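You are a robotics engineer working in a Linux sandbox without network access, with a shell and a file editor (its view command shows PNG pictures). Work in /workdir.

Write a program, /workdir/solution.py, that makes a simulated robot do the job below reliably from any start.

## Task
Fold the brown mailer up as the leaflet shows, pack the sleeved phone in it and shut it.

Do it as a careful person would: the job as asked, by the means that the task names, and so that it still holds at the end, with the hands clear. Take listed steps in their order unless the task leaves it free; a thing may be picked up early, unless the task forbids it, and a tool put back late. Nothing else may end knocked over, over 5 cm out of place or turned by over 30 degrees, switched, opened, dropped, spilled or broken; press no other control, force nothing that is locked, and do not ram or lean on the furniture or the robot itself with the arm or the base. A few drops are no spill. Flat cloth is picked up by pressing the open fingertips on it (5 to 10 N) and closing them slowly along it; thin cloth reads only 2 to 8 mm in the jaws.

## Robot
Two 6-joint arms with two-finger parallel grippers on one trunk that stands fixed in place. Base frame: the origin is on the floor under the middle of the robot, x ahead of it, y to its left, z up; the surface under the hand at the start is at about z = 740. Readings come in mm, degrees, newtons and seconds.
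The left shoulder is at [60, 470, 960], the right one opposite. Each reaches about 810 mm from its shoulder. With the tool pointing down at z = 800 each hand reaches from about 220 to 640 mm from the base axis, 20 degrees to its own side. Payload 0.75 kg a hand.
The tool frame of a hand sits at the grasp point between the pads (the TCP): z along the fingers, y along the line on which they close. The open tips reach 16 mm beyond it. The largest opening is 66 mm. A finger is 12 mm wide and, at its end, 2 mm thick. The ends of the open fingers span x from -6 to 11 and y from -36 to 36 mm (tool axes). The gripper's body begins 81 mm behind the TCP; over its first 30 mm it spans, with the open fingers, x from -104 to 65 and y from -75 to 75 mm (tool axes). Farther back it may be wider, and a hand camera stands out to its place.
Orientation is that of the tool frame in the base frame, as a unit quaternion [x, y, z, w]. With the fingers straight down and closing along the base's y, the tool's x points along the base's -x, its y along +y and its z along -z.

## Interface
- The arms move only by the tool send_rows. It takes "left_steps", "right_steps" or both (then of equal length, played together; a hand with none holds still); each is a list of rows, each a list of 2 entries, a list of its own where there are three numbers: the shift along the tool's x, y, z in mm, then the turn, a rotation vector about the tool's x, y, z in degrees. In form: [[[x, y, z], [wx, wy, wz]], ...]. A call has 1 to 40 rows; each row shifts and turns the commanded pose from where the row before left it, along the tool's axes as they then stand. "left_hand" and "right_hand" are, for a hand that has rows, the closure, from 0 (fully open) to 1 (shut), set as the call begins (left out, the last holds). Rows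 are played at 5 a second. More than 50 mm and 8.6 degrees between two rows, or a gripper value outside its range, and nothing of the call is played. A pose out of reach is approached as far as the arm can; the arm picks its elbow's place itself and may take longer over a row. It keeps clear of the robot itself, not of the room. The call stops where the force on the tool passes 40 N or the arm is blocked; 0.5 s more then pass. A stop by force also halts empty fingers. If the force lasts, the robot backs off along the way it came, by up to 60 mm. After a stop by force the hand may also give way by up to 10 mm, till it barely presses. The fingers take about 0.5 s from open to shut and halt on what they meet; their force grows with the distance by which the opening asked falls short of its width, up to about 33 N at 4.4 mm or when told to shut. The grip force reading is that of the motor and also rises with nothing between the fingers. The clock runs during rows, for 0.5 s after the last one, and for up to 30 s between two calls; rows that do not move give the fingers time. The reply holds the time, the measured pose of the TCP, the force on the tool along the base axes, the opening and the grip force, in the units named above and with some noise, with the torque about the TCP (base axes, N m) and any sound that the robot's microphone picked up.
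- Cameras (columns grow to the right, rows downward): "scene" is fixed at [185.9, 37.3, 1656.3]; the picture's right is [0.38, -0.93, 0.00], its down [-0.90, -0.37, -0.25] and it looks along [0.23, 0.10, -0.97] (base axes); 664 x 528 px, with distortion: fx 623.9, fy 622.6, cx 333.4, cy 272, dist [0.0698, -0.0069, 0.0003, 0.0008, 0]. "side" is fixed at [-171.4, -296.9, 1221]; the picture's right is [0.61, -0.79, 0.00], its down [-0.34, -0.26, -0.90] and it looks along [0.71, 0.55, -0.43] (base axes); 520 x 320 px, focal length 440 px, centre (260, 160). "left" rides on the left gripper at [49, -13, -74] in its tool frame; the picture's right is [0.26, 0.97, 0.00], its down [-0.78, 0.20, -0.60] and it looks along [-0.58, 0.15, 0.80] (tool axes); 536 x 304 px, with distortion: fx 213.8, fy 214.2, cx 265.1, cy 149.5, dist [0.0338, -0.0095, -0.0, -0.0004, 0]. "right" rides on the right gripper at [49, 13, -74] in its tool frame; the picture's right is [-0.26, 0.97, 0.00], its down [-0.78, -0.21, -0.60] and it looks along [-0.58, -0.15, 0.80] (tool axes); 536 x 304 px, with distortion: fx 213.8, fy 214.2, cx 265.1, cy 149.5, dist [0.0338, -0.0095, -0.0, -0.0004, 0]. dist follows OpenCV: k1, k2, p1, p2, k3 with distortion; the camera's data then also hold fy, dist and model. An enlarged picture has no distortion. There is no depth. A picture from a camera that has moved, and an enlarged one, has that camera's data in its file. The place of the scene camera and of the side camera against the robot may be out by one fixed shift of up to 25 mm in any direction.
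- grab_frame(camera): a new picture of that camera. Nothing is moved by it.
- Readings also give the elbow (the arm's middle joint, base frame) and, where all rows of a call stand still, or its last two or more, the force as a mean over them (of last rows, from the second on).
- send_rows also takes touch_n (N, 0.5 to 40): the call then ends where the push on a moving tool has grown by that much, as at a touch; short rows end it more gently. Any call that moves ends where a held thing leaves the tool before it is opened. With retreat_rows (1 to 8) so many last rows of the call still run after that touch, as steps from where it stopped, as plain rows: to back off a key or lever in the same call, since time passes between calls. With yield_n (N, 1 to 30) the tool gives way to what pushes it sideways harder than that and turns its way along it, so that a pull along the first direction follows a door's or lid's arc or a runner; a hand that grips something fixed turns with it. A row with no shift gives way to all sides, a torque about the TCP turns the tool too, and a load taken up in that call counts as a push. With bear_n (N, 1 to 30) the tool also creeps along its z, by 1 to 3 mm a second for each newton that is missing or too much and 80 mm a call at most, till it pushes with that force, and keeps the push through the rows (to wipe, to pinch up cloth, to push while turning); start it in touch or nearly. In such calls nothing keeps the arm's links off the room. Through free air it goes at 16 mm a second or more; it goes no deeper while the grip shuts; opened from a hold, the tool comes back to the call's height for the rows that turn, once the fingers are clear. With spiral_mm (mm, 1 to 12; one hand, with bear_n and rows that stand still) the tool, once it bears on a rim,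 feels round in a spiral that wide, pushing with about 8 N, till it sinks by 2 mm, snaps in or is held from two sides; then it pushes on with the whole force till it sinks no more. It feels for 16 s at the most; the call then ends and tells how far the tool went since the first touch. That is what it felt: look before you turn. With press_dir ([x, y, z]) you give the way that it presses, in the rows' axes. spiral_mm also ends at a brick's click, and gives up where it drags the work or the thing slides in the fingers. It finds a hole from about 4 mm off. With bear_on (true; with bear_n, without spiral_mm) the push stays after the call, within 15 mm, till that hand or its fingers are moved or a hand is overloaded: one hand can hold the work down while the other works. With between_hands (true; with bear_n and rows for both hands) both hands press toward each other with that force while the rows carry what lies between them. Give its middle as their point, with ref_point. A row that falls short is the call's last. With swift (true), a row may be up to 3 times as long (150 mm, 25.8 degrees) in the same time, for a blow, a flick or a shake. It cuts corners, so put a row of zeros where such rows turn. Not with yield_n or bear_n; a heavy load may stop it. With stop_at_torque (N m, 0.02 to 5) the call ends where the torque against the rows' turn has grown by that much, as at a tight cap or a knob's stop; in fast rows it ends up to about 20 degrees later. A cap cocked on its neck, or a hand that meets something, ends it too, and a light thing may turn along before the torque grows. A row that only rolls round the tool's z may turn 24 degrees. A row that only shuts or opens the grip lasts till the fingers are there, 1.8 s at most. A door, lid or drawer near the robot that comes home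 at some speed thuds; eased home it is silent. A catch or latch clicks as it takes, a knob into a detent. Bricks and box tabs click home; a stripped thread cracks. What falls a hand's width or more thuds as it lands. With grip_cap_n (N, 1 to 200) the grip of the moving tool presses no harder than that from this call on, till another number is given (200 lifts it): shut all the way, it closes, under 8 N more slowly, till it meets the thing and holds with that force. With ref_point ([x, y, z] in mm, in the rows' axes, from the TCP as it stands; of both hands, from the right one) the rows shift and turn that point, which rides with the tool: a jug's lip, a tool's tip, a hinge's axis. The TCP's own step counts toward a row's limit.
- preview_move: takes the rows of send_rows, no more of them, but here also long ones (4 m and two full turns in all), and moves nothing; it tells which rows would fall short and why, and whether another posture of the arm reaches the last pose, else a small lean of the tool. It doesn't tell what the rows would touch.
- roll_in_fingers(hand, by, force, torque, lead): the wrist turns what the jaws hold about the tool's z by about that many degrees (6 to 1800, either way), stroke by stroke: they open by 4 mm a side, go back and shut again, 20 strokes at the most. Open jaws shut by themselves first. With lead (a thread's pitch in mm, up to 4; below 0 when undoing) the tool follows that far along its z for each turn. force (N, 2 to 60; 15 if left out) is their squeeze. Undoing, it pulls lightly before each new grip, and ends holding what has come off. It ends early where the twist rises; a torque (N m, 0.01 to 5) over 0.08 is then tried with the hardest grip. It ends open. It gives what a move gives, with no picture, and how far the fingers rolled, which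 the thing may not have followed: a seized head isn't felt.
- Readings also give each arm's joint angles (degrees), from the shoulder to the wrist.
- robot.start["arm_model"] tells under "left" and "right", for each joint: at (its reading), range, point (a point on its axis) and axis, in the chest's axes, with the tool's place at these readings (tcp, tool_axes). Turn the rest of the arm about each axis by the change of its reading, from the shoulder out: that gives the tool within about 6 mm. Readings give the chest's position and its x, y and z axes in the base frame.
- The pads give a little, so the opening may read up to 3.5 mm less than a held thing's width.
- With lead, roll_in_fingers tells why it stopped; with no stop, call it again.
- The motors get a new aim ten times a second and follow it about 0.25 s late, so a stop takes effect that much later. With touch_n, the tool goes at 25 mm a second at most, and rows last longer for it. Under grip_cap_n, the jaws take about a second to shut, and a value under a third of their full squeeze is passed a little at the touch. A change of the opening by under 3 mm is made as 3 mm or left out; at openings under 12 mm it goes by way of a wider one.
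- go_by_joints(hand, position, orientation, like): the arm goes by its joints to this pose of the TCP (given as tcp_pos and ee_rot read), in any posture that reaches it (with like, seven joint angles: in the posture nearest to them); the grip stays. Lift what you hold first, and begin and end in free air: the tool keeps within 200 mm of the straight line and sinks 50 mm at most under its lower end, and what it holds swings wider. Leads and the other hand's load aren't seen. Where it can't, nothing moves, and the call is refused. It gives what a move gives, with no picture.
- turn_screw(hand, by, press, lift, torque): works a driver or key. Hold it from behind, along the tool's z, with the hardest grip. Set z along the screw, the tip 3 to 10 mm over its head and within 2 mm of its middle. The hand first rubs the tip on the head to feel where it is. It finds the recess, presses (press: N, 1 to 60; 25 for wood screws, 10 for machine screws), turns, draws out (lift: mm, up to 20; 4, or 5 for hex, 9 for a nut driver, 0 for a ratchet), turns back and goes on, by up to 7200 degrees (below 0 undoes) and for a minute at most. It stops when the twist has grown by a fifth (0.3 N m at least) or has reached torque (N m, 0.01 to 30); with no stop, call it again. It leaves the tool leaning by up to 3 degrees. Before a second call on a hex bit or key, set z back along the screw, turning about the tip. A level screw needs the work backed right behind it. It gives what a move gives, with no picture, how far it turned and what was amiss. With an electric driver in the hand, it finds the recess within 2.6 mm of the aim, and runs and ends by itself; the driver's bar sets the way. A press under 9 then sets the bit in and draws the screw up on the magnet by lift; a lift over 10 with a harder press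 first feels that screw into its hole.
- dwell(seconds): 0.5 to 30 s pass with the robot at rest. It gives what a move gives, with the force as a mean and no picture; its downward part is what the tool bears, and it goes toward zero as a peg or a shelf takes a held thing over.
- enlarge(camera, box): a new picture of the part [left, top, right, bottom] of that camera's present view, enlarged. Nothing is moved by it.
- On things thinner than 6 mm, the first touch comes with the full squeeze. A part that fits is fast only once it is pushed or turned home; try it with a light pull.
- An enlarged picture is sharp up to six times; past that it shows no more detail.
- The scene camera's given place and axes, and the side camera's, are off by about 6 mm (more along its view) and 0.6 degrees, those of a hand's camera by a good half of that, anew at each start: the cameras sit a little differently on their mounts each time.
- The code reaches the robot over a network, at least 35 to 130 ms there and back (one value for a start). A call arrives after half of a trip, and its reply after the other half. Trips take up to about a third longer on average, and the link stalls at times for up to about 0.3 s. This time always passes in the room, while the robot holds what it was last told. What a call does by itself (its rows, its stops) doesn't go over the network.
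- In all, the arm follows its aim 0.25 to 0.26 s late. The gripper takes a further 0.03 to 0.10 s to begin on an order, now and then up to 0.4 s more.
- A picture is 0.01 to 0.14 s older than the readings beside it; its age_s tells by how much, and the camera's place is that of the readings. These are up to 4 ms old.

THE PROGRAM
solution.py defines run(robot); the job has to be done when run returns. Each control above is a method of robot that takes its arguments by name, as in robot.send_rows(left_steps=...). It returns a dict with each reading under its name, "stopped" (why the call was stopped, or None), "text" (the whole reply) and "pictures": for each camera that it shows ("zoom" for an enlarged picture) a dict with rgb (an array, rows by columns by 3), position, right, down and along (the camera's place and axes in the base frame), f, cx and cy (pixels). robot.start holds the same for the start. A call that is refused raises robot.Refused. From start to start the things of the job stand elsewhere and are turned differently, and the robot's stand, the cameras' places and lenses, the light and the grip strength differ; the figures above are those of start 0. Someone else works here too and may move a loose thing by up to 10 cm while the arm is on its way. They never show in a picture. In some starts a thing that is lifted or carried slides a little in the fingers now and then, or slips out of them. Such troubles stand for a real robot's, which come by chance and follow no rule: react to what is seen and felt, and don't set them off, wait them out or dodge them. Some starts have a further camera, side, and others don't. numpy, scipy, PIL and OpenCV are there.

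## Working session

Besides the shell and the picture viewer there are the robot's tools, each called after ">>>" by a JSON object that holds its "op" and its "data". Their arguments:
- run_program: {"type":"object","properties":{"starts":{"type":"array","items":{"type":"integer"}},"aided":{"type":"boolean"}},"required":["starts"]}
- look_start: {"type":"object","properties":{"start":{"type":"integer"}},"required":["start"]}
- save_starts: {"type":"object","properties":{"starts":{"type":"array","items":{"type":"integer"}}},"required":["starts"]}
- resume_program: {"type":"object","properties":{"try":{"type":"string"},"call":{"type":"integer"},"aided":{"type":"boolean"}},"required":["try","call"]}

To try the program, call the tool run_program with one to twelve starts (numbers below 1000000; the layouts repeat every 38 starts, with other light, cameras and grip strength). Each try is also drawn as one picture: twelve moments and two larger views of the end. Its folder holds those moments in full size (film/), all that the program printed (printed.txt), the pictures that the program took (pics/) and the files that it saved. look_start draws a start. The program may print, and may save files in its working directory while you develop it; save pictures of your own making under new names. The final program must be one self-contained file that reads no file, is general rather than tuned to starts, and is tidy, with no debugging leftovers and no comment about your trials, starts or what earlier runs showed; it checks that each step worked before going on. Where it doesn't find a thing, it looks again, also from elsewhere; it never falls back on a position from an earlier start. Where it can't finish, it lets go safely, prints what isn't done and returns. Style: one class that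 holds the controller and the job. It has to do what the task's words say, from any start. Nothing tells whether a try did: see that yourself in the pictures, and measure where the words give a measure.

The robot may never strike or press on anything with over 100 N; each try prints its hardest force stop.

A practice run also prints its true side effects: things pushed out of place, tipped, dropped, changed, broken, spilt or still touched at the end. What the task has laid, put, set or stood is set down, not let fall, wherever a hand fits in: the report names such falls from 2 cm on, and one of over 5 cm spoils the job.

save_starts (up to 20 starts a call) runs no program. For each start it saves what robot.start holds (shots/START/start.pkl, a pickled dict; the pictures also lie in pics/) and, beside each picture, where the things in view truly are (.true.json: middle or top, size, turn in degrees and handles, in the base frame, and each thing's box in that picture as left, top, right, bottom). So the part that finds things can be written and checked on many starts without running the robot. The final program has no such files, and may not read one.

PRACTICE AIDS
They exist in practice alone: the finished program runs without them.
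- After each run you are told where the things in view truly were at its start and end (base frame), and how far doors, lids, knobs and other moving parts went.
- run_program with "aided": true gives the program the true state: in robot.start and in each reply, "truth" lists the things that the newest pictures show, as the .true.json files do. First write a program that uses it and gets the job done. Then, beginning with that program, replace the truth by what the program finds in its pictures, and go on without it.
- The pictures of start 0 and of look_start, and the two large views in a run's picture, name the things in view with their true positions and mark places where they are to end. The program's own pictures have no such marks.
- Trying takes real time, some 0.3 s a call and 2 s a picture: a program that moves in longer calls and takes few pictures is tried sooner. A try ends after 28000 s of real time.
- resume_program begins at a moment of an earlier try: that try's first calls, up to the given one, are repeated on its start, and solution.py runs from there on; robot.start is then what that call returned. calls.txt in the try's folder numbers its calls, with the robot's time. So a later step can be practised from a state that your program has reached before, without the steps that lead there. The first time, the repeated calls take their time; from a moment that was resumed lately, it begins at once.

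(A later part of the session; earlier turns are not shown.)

```bash
cd /workdir; head -60 runs/115_start236/printed.txt; cat dev/pp.py; wc -l src/*.py
```

```text
{} level -3.6 h [ 0.2 -0.4] F [0.8, -2.9, 7.6] w 42.6 41.6 41.3 g 8.5 angle 10.7 [315. 135.]
{'push': 0} level -3.0 h [0.5 0.3] F [2.9, -3.7, 9.0] w 49.4 49.4 35.4 g 1.0 angle 0.1 [315. 151.]
{'press': 25} level -3.4 h [ 0.2 -0.1] F [1.4, -6.1, 15.5] w 49.9 48.4 32.5 g 0.1 angle 0.1 [314. 140.]
{'push': 0, 'press': 25} level -3.0 h [0.4 0.1] F [3.5, -5.8, 14.4] w 51.0 51.0 50.4 g 8.8 angle 13.6 [313. 134.]
{'push': -3} level -3.1 h [0.3 0.1] F [2.5, -0.4, 9.4] w 52.5 52.5 34.6 g 0.0 angle 0.1 [313. 125.]
{} level -3.1 h [ 0.1 -0.1] F [1.1, -4.8, 8.6] w 51.0 49.9 34.6 g 0.3 angle 0.1 [312. 109.]
{'push': 0} level -3.4 h [ 0.3 -0.1] F [2.9, -7.0, 8.6] w 49.1 47.1 46.8 g 8.6 angle 12.5 [312.  98.]
{'press': 25} level -3.6 h [-0.1 -0.4] F [2.9, -8.6, 13.0] w 50.4 48.6 47.6 g 8.9 angle 11.8 [313. 110.]
{'push': 0, 'press': 25} level -2.7 h [0.3 0. ] F [1.1, -1.2, 13.7] w 50.4 50.2 49.4 g 8.3 angle 12.9 [312. 119.]
{'push': -3} level -3.2 h [ 0.1 -0.2] F [2.9, -1.7, 9.6] w 49.4 49.1 33.3 g 0.2 angle 0.1 [310. 113.]
{} level -3.3 h [ 0.1 -0. ] F [2.2, -9.1, 9.8] w 49.9 48.6 47.3 g 9.3 angle 10.6 [309.  99.]
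{'push': 0} level -3.2 h [0.3 0.1] F [3.6, -9.1, 10.2] w 51.2 50.4 49.9 g 8.5 angle 12.7 [307.  95.]
{'press': 25} level -3.5 h [ 0.  -0.4] F [-1.0, -0.9, 18.8] w 49.4 48.1 47.3 g 8.3 angle 11.5 [306. 100.]
{'push': 0, 'press': 25} level -3.5 h [ 0.1 -0.2] F [1.1, -2.5, 15.9] w 50.2 49.9 49.4 g 8.0 angle 12.1 [306. 112.]
{'push': -3} level -5.6 h [0.4 0. ] F [2.5, 0.1, 12.4] w 48.6 48.4 47.8 g 8.6 angle 13.2 [307. 119.]
SHORT ["left hand out of reach, approached as far as the arm can: row 3 (row 3: the arm would meet the robot's body; short by 4.0 mm and 0.0 degrees)"]
{} TROUBLE left hand out of reach, approached as far as the arm can
SHORT ["left hand out of reach, approached as far as the arm can: row 3 (row 3: the arm would meet the robot's body; short by 5.0 mm and 1.0 degrees)"]
{'push': 0} TROUBLE left hand out of reach, approached as far as the arm can
STOP stopped in row 1 (left hand): the force on the tool passed its limit a
drawing the left hand back: stopped in row 1 (left hand): the force on the tool passed its limit at 40 N (the readings are from after the stop); the commanded pose is now the measured one
SHORT ["left hand out of reach, approached as far as the arm can: row 3 (row 3: the arm would meet the robot's body; short by 3.0 mm and 0.0 degrees)"]
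{'press': 25} TROUBLE left hand out of reach, approached as far as the arm can
SHORT ["left hand out of reach, approached as far as the arm can: row 2 (row 2: the arm would meet the robot's body; short by 4.0 mm and 0.0 degrees)"]
{'push': 0, 'press': 25} TROUBLE left hand out of reach, approached as far as the arm can
SHORT ["left hand out of reach, approached as far as the arm can: row 2 (row 2: the arm would meet the robot's body; short by 6.0 mm and 1.0 degrees)"]
{'push': -3} TROUBLE left hand out of reach, approached as far as the arm can
SHORT ["left hand out of reach, approached as far as the arm can: row 2 (row 2: the arm would meet the robot's body; short by 5.0 mm and 1.0 degrees)"]
{} TROUBLE left hand out of reach, approached as far as the arm can
SHORT ["left hand out of reach, approached as far as the arm can: row 2 (row 2: the arm would meet the robot's body; short by 5.0 mm and 1.0 degrees)"]
{'push': 0} TROUBLE left hand out of reach, approached as far as the arm can
SHORT ["left hand out of reach, approached as far as the arm can: row 2 (row 2: the arm would meet the robot's body; short by 4.0 mm and 1.0 degrees)"]
{'press': 25} TROUBLE left hand out of reach, approached as far as the arm can
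SHORT ["left hand out of reach, approached as far as the arm can: row 1 (row 1: the arm would meet the robot's body; short by 4.0 mm and 1.0 degrees)"]
{'push': 0, 'press': 25} TROUBLE left hand out of reach, approached as far as the arm can
SHORT ["left hand out of reach, approached as far as the arm can: row 2 (row 2: the arm would meet the robot's body; short by 5.0 mm and 1.0 degrees)"]
{'push': -3} TROUBLE left hand out of reach, approached as far as the arm can
SHORT ["left hand out of reach, approached as far as the arm can: row 2 (row 2: the arm would meet the robot's body; short by 5.0 mm and 1.0 degrees)"]
{} TROUBLE left hand out of reach, approached as far as the arm can
SHORT ["left hand out of reach, approached as far as the arm can: row 2 (row 2: the arm would meet the robot's body; short by 6.0 mm and 1.0 degrees)"]
{'push': 0} TROUBLE left hand out of reach, approached as far as the arm can
SHORT ["left hand out of reach, approached as far as the arm can: row 2 (row 2: the arm would meet the robot's body; short by 5.0 mm and 1.0 degrees)"]
{'press': 25} TROUBLE left hand out of reach, approached as far as the arm can
SHORT ["left hand out of reach, approached as far as the arm can: row 2 (row 2: the arm would meet the robot's body; short by 5.0 mm and 1.0 degrees)"]
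{'push': 0, 'press': 25} TROUBLE left hand out of reach, approached as far as the arm can
SHORT ["left hand out of reach, approached as far as the arm can: row 2 (row 2: the arm would meet the robot's body; short by 5.0 mm and 1.0 degrees)"]
{'push': -3} TROUBLE left hand out of reach, approached as far as the arm can
from dj import *
class P(Dev):
    def probe(self, hand, crease, inward, roll, reach, first=(3,.3), size=.6, cap=10.5, press=20, push=3, top=12, pause=0, deeper=.2):
        def tilt(angle):
            return place(pivot, tool(0, 0, 90 + angle, TIP)[:3, :3], self.contact[hand])
        def heights():
            return apply(self.where(hand), [fingertip(finger, opening) for finger in (-outer, outer)])[:, 2]
        tool, outer = self.flap_tool(crease, inward, roll)
        opening = reach + 11
        self.contact[hand] = fingertip(-outer, opening)
        start = tool(4, CARD, 91, self.contact[hand])
        self.enter(hand, pose((0, 0, 30)) @ start, opening, out=60)
        self.press(hand, start, 16)
        pivot, inner_height = apply(self.wanted(hand), self.contact[hand]), heights()[0]
        self.follow(hand, [pose((0, 0, opening * sin(max(0, -4 - a)))) @ tilt(a) for a in steps(1, -8, 1.5)])
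        touch_heights, level = (inner_height, heights()[1]), -8
        for _ in range(2):
            level -= math.degrees((np.diff(heights() - touch_heights)[0] + deeper) / opening)
            self.glide(hand, tilt(level), 2, 1)
        self.stay(hand, 9, force=self.along((push * cos(inward), push * sin(inward), -press)), grip=reach - 12, grip_cap_n=cap)
        width = self.reply[hand + '_opening']; h=heights()-touch_heights; F=self.reply[hand+'_ft_force']
        self.contact[hand] = fingertip(-outer, width)
        self.follow(hand, [tilt(a) for a in steps(level, level + first[0], first[1])])
        w1=self.reply[hand + '_opening']
        if pause: self.wait(pause)
        self.follow(hand, [tilt(a) for a in steps(level+first[0], level + top, size)])
        a=self.truth(hand)[1].get('front' if inward==90 else 'tuck')
        out=f"level {level:.1f} h {h} F {F} w {width} {w1} {self.reply[hand+'_opening']} g {self.reply[hand+'_gripper_force']} angle {a}"
        self.follow(hand, [tilt(a) for a in steps(level+top, level+2, 2)])
        self.goal[hand] = self.joints(hand)
        self.stay(hand, 3, force=(0, 0, -2))
        self.stay(hand, 3, force=(0, 0, 3), grip=opening, grip_cap_n=200)
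        self.force[hand] = np.zeros(3)
        self.shift(hand, -40 * self.wanted(hand)[:3, 2], 10)
        self.leave(hand)
        return out
    def series(j,hand,variants,crease=(-45,-54),inward=90,roll=90,reach=45):
        j.quiet=True
        for v in variants:
            try: print(v,j.probe(hand,crease,inward,roll,reach,**v),j.box[:2,3].round())
            except Trouble as t: print(v,'TROUBLE',str(t)[:60]); j.withdraw()
            MailerJob.look(j,'front')
  264 src/a_base.py
  295 src/b_vision.py
  204 src/c_motion.py
  177 src/d_look.py
  404 src/e_ops.py
  161 src/f_lid.py
  258 src/g_job.py
    4 src/z_tail.py
 1767 total
```

```bash
cd /workdir; cat src/a_base.py src/c_motion.py
```

```text
"""Fold the brown mailer, pack the sleeved phone in it and shut it.

Lengths are in mm, angles in degrees and forces in N. The mailer's frame has its
origin under the middle of the base panel, x along its length and y toward the lid.
"""
import itertools
import math
import re
from contextlib import suppress
from types import SimpleNamespace

import cv2
import numpy as np
from scipy.optimize import least_squares
from scipy.spatial.transform import Rotation

inv = np.linalg.inv
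norm = np.linalg.norm


# ---------------------------------------------------------------- geometry

def sin(a):
    return np.sin(np.radians(a))


def cos(a):
    return np.cos(np.radians(a))


def wrap(a):
    return (a + 180) % 360 - 180


def rot(x=0., y=0., z=0.):
    """Rotation matrix of a rotation vector."""
    angle = math.sqrt(x * x + y * y + z * z)
    if angle < 1e-9:
        return np.eye(3)
    k = np.array([[0, -z, y], [z, 0, -x], [-y, x, 0]]) / angle
    return np.eye(3) + sin(angle) * k + (1 - cos(angle)) * k @ k


def rotvec(matrix):
    return np.degrees(Rotation.from_matrix(matrix).as_rotvec())


def pose(position=(0, 0, 0), turn=np.eye(3)):
    result = np.eye(4)
    result[:3, :3], result[:3, 3] = turn, position
    return result


def apply(frame, points):
    return np.asarray(points, float) @ frame[:3, :3].T + frame[:3, 3]


def on_table(x, y, yaw):
    return pose((x, y, TABLE), rot(z=yaw))


def yaw_of(frame):
    return math.degrees(math.atan2(frame[1, 0], frame[0, 0]))


def near(frame, other, mm, degrees):
    return norm(frame[:2, 3] - other[:2, 3]) <= mm and abs(wrap(yaw_of(frame) - yaw_of(other))) <= degrees


def steps(first, last, size):
    """Evenly spaced values after `first` up to `last`, at most `size` apart."""
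    return np.linspace(first, last, max(1, math.ceil(abs(last - first) / size)) + 1)[1:]


def between(start, end, mm=8, degrees=3):
    """Poses on the table that lead evenly from one to another, both included."""
    shift, turn = end[:2, 3] - start[:2, 3], wrap(yaw_of(end) - yaw_of(start))
    count = math.ceil(max(1, norm(shift) / mm, abs(turn) / degrees))
    return [on_table(*(start[:2, 3] + shift * t), yaw_of(start) + turn * t) for t in np.linspace(0, 1, count + 1)]


# ---------------------------------------------------------------- the arms

TABLE = 740.
HANDS = ('left', 'right')
SIDE = {'left': 1, 'right': -1}
OTHER = {'left': 'right', 'right': 'left'}
OPEN = 66.
TIP = np.array([3.5, 0, 16])
JOINT_RANGE = np.array([[-175, 175], [-104, 71], [2, 178], [-175, 175], [11, 126], [-175, 175]])
JOINT_STIFFNESS = np.radians([150, 265, 240, 70, 82, 50])   # N m per degree
# Outer corners of the gripper's rail and cameras, in the tool frame.
GRIPPER = np.array([(x, side * y, z) for x, y, z in ((-35, 75, -81), (25, 75, -81), (-104, 23, -89), (65, 25, -74),
                                                      (22, 45, -64), (30, 30, -200)) for side in (-1, 1)])
STAND = (182, 845)                                          # front and top of the room that the robot's stand takes
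LANE = 130                                                  # both arms can work on the mailer so far to the left
ACROSS = np.arange(-400, 600, 2)                            # places across the table, from right to left
SURVEY = ((40, 80, 0), (50, 80, -70), (10, 65, 0), (60, 55, -50), (105, 55, -30), (90, 55, 40), (60, 60, 100))
CAMERA_MOUNT = {'left': pose((48.7, -12.85, -73.7), rot(-31.14, -23.96, 72.43)),
                'right': pose((48.7, 12.85, -73.7), rot(-25.67, -33.37, 100.79))}


class Trouble(Exception):
    """A move was stopped or cannot be made."""


def links(hand, q):
    """Frames of the six joints and of the tool."""
    s = SIDE[hand]
    frames = [pose((60, 470 * s, 960), rot(z=-s * q[0]))]
    for shift, turn in (((0, 0, 0), rot(y=q[1])), ((59.55, 0, 300), rot(y=q[2] - 90)),
                        ((200, 0, 0), rot(x=-s * q[3])), ((100, 0, 0), rot(y=q[4])),
                        ((100, 0, 0), rot(x=-s * q[5])), ((99.7, 0, 0), rot(y=90))):
        frames.append(frames[-1] @ pose(shift, turn))
    return frames


def tool_pose(hand, q):
    return links(hand, q)[-1]


def joints_for(hand, target):
    """Joint angles for a tool pose, with the wrist bent downward."""
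    s = SIDE[hand]
    upper, slant = math.hypot(59.55, 300), math.degrees(math.atan2(59.55, 300))
    wrist = target[:3, 3] - 199.7 * target[:3, 2] - (60, 470 * s, 960)
    out, far = math.hypot(*wrist[:2]), norm(wrist)
    spread = (upper ** 2 + far ** 2 - 300 ** 2) / (2 * upper * far)
    if spread > 1:
        raise Trouble(f'the {hand} hand cannot reach so far')
    up = math.atan2(wrist[2], out) + math.acos(spread)
    q1 = -s * math.degrees(math.atan2(wrist[1], wrist[0]))
    q2 = 90 - math.degrees(up) - slant
    q3 = 90 - q2 - math.degrees(math.atan2(wrist[2] - upper * math.sin(up), out - upper * math.cos(up)))
    r = (rot(z=-s * q1) @ rot(y=q2 + q3 - 90)).T @ target[:3, :3] @ rot(y=-90)
    return np.array([q1, q2, q3, -s * math.degrees(math.atan2(r[1, 0], -r[2, 0])),
                     math.degrees(math.acos(np.clip(r[0, 0], -1, 1))),
                     -s * math.degrees(math.atan2(r[0, 1], r[0, 2]))])


def leeway(q):
    """Distance of the nearest joint from the end of its range."""
    return min((q - JOINT_RANGE[:, 0]).min(), (JOINT_RANGE[:, 1] - q).min())


def overdrive(hand, q, heading, force, point):
    """How far to command each joint beyond q to beat sag and friction and to push with a force."""
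    frames, s = links(hand, q), SIDE[hand]
    elbow, wrist = (math.hypot(*(frames[i][:2, 3] - frames[0][:2, 3])) / 1000 for i in (2, 4))
    sag = np.array([0, .21 + .25 * elbow + 2.3 * wrist, .21 + .37 * (wrist - elbow), 0, .02, 0])
    friction = np.array([.15, .61 + 1.84 * elbow + .2 * wrist, .41, .14, .17, .17])
    contact = apply(frames[-1], point)
    torque = [sign * np.cross(frame[:3, axis], contact - frame[:3, 3]) @ force / 1000
              for frame, axis, sign in zip(frames, (2, 1, 1, 0, 1, 0), (-s, 1, 1, -s, 1, -s))]
    return heading * friction - sag + torque / JOINT_STIFFNESS


def aim(azimuth, dip, roll=0.):
    """Tool axes with the fingers along an azimuth, dipped below level; at roll 0 the jaws are level."""
    return rot(z=azimuth) @ rot(y=dip - 90) @ np.diag([-1., 1, -1]) @ rot(z=roll)


def upright(hand, position, heading, lean):
    """Tool axes with the fingers down, leant so that they point away from the shoulder."""
    away = np.asarray(position[:2]) - (60, 470 * SIDE[hand])
    away = away * lean / norm(away)
    return rot(away[1], -away[0]) @ aim(heading, 90)


def leaning(x, y, heading):
    """Tool axes with the fingers down and the wrist leant toward x and y by so many degrees."""
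    return rot(-y, x) @ aim(heading, 90)


def facing(position, target, roll):
    """Tool pose that has a target in the free half of its camera's picture."""
    x, y, z = np.asarray(target) - position
    return place(position, aim(math.degrees(math.atan2(y, x)), math.degrees(math.atan2(-z, math.hypot(x, y))), roll) @ rot(y=18))


def place(position, axes, point=TIP):
    """Tool pose that brings a point of the tool to a position."""
    return pose(np.asarray(position, float) - axes @ point, axes)


def fingertip(finger, opening, back=0.):
    """Point on the pad of a finger (+1 or -1 along the tool's y), `back` mm from its end."""
    return np.array([3.5, finger * opening / 2, 16 - back])


def touching(frame, spot, axes, finger=0, opening=0):
    """Tool pose that has one finger, or else the shut fingers, touch a panel's outer face at a spot."""
    halves = (0, finger) if finger else (-1, 1)
    corners = np.array([(x, half * thick, z) for xs, thick, z in (((-6, 6), 2, 0), ((-13.5, 9), 11, -22))
                        for x in xs for half in halves])
    depth = (corners @ axes.T @ frame[:3, 2]).max()
    return place(apply(frame, spot) - depth * frame[:3, 2], axes, fingertip(finger, opening))


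def line(start, end, mm, degrees):
    """Tool poses that take the fingertips straight from one pose to another."""
    turn = rotvec(end[:3, :3] @ start[:3, :3].T)
    first, last = apply(start, TIP), apply(end, TIP)
    count = max(1, math.ceil(norm(last - first) / mm - 1e-6), math.ceil(norm(turn) / degrees))
    return [place(first + (last - first) * t, rot(*turn * t) @ start[:3, :3]) for t in steps(0, count, 1) / count]


# ---------------------------------------------------------------- the mailer

CARD = 2.8
MID = CARD / 2
BLANK_MIDDLE = np.array([0, 43, 0])


def mirrored(half):
    return half + [(-x, y) for x, y in half[::-1] if x]


def die_cut():
    """For each panel: its parent, a point on its crease, the crease's axis and its flat outline."""
    ear = [(90, 56.4), (135.5, 56.6), (139.2, 60.6), (139.2, 81), (114.3, 95.2), (90, 96.8)]
    inner = [(145.1, 51.2), (187.3, 48.3), (187.3, 38.5), (190.1, 36.7), (190.1, 19.5), (187.3, 17.7)]
    wing = [(82, 101.3), (87.7, 102.4), (93.7, 106), (99.6, 112.3), (105.6, 121), (111.5, 132.3),
            (117.5, 145.8), (117.5, 184.5), (82, 196.8)]
    across = lambda half: half + [(x, -y) for x, y in half[::-1]]
    panels = {
        'base': (None, None, None, mirrored([(93.2, -54), (93.2, 54)])),
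        'front': ('base', (0, -54), (-1, 0),
                  mirrored([(0, -88.3), (5.4, -89.7), (9.4, -93.6), (10.8, -99), (90, -99), (90, -54)])),
        'back': ('base', (0, 54), (1, 0), mirrored([(90, 54), (90, 99)])),
        'lid': ('back', (0, 99), (1, 0), mirrored([(82, 99), (82, 203.5)])),
        'tuck': ('lid', (0, 203.5), (1, 0),
                 mirrored([(77.2, 203.5), (77.2, 220.5), (75.5, 229), (70.8, 236), (63.6, 240.8), (55.2, 242.5)]))}
    for hand in HANDS:
        s = -SIDE[hand]
        for name, parent, crease, outline in (
                ('outer', 'base', 93.2, across([(93.2, 54), (98.5, 55.3), (138.2, 55.3)])),
                ('top', f'{hand} outer', 138.2, across([(138.2, 51.2), (145.1, 51.2)])),
                ('inner', f'{hand} top', 145.1, across(inner)),
                ('front ear', 'front', 90, [(x, -y) for x, y in ear]),
                ('back ear', 'back', 90, ear),
                ('wing', 'lid', 82, wing)):
            panels[f'{hand} {name}'] = (parent, (s * crease, 0), (0, -s), [(s * x, y) for x, y in outline])
    return panels


PANELS = die_cut()


def panel_frames(box, angles):
    """Frames that carry each panel from the flat blank to its place."""
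    frames = {'base': box}
    for name, (parent, crease, axis, _) in PANELS.items():
        if parent:
            turn = rot(axis[0] * angles.get(name, 0), axis[1] * angles.get(name, 0))
            pivot = np.array([*crease, MID])
            frames[name] = frames[parent] @ pose(pivot - turn @ pivot, turn)
    return frames


def span(lengths, angles):
    """End of a chain of panels, as inward distance from its first crease and height."""
    slopes = np.cumsum(angles)
    return np.array([-np.dot(lengths, cos(slopes)), MID + np.dot(lengths, sin(slopes))])


class MailerJob:
    """The controller of both arms and the job that they do."""

    def __init__(self, robot):
        self.robot = robot
        self.reply = robot.start
        self.zero = {h: np.zeros(6) for h in HANDS}       # true joint angles minus their readings
        self.mount = dict(CAMERA_MOUNT)
        self.command, self.goal, self.heading, self.force = {}, {}, {}, {}
        self.contact = {h: TIP for h in HANDS}            # the point of each tool that pushes
        self.opening = {h: OPEN for h in HANDS}
        self.gate = {h: None for h in HANDS}              # where a hand at work came in
        for hand in HANDS:
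            self.adopt(hand)
        self.scene_frame, self.overview, self.surveys = None, None, []
        self.edge = 270                                   # where the table begins
        self.far = np.full(len(ACROSS), 520)              # how far ahead it is free
        self.box = self.tray = self.tray_place = self.phone = None
        self.angle = dict.fromkeys(PANELS, 0.)
        self.fixed = {'base'}                             # panels that can turn no more
        self.clicks, self.tray_moved = 0, False

    # ------------------------------------------------------------ moving the arms

    def read_pose(self, hand):
        return pose(self.reply[hand + '_tcp_pos'], Rotation.from_quat(self.reply[hand + '_ee_rot']).as_matrix())

    def joints(self, hand):
        return joints_for(hand, self.read_pose(hand)) + self.zero[hand]

    def where(self, hand):
        """The true pose of a tool."""
        return tool_pose(hand, self.joints(hand))

    def wanted(self, hand):
        return tool_pose(hand, self.goal[hand])

    def holding(self, hand):
        """The command that a stop leaves behind: the one that holds the sagging arm where it is."""
        q = self.joints(hand)
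        return tool_pose(hand, q - self.zero[hand] + overdrive(hand, q, 0, np.zeros(3), TIP))

    def adopt(self, hand):
        """Go on from the measured pose."""
        self.command[hand], self.goal[hand] = self.holding(hand), self.joints(hand)
        self.heading[hand], self.force[hand] = np.zeros(6), np.zeros(3)

    def solve(self, hand, target):
        q = joints_for(hand, target)
        if leeway(q) < 0:
            raise Trouble(f'a joint of the {hand} arm would pass its range')
        return q

    def room(self, hand, poses):
        """How far some tool poses keep from the ends of the joints' ranges, the stand and the leaflet."""
        least = np.inf
        for target in poses:
            x, _, z = apply(target, GRIPPER).T
            clear = min(np.maximum(x - STAND[0], z - STAND[1]).min(), (self.far.min() + .5 * (z - TABLE) - x).min())
            try:
                least = min(least, leeway(joints_for(hand, target)), clear / 2)
            except Trouble:
                return -99
        return least

    def commands(self, hand, path, forces=None):
        """The poses to command for a path of joint angles, pushing with the given forces (base axes)."""
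        poses = []
        for q, force in zip(path, forces or [self.force[hand]] * len(path)):
            if abs(q - self.goal[hand]).max() > 60:
                raise Trouble(f'the {hand} wrist would flip')
            self.heading[hand] = np.clip(self.heading[hand] + (q - self.goal[hand]) / .04, -1, 1)
            self.goal[hand], self.force[hand] = q, np.asarray(force, float)
            extra = overdrive(hand, q, self.heading[hand], self.force[hand], self.contact[hand])
            poses.append(tool_pose(hand, q - self.zero[hand] + extra))
        return poses

    def send(self, commands, loaded=False, **options):
        """Play equally long lists of commanded poses for one hand or both. Card that slides
        out of the jaws ends a call; unless the hand is loaded, the move then goes on."""
        todo = [dict(zip(commands, poses)) for poses in zip(*commands.values())]
        while todo:
            rows, origin = {hand: [] for hand in todo[0]}, []
            for index, poses in enumerate(todo):
                changes = [inv(self.command[hand]) @ poses[hand] for hand in poses]
                parts = max(math.ceil(max(norm(c[:3, 3]) / 49, norm(rotvec(c[:3, :3])) / 8.5, 1)) for c in changes)
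                if len(origin) + parts > 40:
                    break
                origin += [index] * parts
                for (hand, target), change in zip(poses.items(), changes):
                    shift, turn = change[:3, 3] / parts, rotvec(change[:3, :3]) / parts
                    rows[hand] += [[(rot(*turn * i).T @ shift).tolist(), turn.tolist()] for i in range(parts)]
                    self.command[hand] = target
            self.reply = self.robot.send_rows(**{hand + '_steps': rows[hand] for hand in rows}, **options)
            self.clicks += str(self.reply.get('heard')).count('click')
            cause = self.reply['stopped'] or next((key for key in self.reply if 'out of reach' in key), None)
            if not cause:
                todo = todo[origin[-1] + 1:]
            elif 'left the tool' in cause and not loaded:
                row = re.search(r'row (\d+)', cause)
                done = origin[min(int(row[1]), len(origin)) - 1] if row else origin[-1]
                todo = [{**self.command, **poses} for poses in todo[done:]]
                self.command = {hand: self.holding(hand) for hand in HANDS}
            else:
                for hand in HANDS:
                    self.adopt(hand)
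                raise Trouble(cause)

    def play(self, hand, path, forces=None, grip=None, **options):
        """Go through joint angles, one a row."""
        if grip is not None:
            options[hand + '_hand'] = 1 - grip / OPEN
            self.opening[hand] = grip
        self.send({hand: self.commands(hand, path, forces)}, **options)

    def follow(self, hand, poses, forces=None, **options):
        """Go through tool poses and let the arm settle at the last."""
        path = [self.solve(hand, target) for target in poses]
        self.play(hand, path + path[-1:], forces and list(forces) + list(forces)[-1:], **options)

    def glide(self, hand, target, mm=25, degrees=7, **options):
        self.follow(hand, line(self.wanted(hand), target, mm, degrees), **options)

    def shift(self, hand, vector, mm=25, **options):
        self.glide(hand, pose(vector) @ self.wanted(hand), mm, **options)

    def stay(self, hand, rows=4, force=None, **options):
        """Keep the pose while the force changes or the fingers move."""
        before = self.force[hand]
        after = before if force is None else np.array(force, float)
        self.play(hand, [self.goal[hand]] * rows, [before + (after - before) * min(1, (i + 1) / 3) for i in range(rows)], **options)

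    def swing(self, hand, target, **options):
        """Go to a pose by the joints, through free air."""
        start, end = self.goal[hand], self.solve(hand, target)
        count = max(1, math.ceil((abs(end - start) / (6, 6, 6, 10, 8, 12)).max()))
        path = [start + (end - start) * t for t in steps(0, count, 1) / count] + [end]
        self.play(hand, path, [np.zeros(3)] * len(path), **options)

    def jump(self, hand, target):
        """Go to a pose by the robot's own joint move, which also sets the command anew."""
        q = self.solve(hand, target)
        command = tool_pose(hand, q - self.zero[hand])
        self.reply = self.robot.go_by_joints(
            hand=hand, position=command[:3, 3].tolist(),
            orientation=Rotation.from_matrix(command[:3, :3]).as_quat().tolist(),
            like=np.insert(q - self.zero[hand], 2, 0).tolist())
        self.adopt(hand)
        self.command[hand], self.goal[hand] = command, q

    def wait(self, seconds):
        self.reply = self.robot.dwell(seconds=seconds)

    def rest_pose(self, hand):
        return facing(np.array([240., 300 * SIDE[hand], 950]), (365, 0, 780), 0)

    def enter(self, hand, target, opening, out=120, up=80):
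        """Come to a pose near the work from above and from the hand's own side."""
        self.gate[hand] = gate = pose((0, out * SIDE[hand], up)) @ target
        self.swing(hand, gate, grip=opening)
        self.glide(hand, target)
        if self.gate[OTHER[hand]] is None:
            self.check_still()

    def leave(self, hand, up=0):
        """Lift off the work, go out the way the hand came in, and rest."""
        if up:
            self.stay(hand, 3, force=(0, 0, 0))
            self.shift(hand, (0, 0, up), 12)
        if self.gate[hand] is not None:
            self.glide(hand, self.gate[hand])
            self.gate[hand] = None
        self.contact[hand] = TIP
        self.swing(hand, self.rest_pose(hand), grip=OPEN)
        self.jump(hand, self.rest_pose(hand))

    def withdraw(self):
        """Let go, draw both hands back along their fingers and rest them."""
        for hand in sorted(HANDS, key=lambda hand: -self.where(hand)[2, 3]):
            self.gate[hand] = None
            if norm(self.where(hand)[:3, 3] - self.rest_pose(hand)[:3, 3]) < 25:
                continue
            try:
                self.goal[hand] = self.joints(hand)
                self.stay(hand, force=(0, 0, 0), grip=min(OPEN, self.reply[hand + '_opening'] + 12), grip_cap_n=200)
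                self.shift(hand, -50 * self.wanted(hand)[:3, 2], 10)
                self.shift(hand, (0, 90 * SIDE[hand], 70))
            except (Trouble, self.robot.Refused) as trouble:
                print(f'drawing the {hand} hand back: {trouble}')
            with suppress(self.robot.Refused):
                self.jump(hand, self.rest_pose(hand))
            self.contact[hand] = TIP

    def press(self, hand, target, force):
        """Set the fingertips down where a pose has them touch, and bear on that surface."""
        self.glide(hand, pose((0, 0, 6)) @ target, 10)
        self.glide(hand, pose((0, 0, -2)) @ target, 2)
        for _ in range(3):
            self.goal[hand] = self.joints(hand)
            self.stay(hand, force=(0, 0, -force))
            if self.reply[hand + '_ft_force'][2] > force + 2:
                break
```

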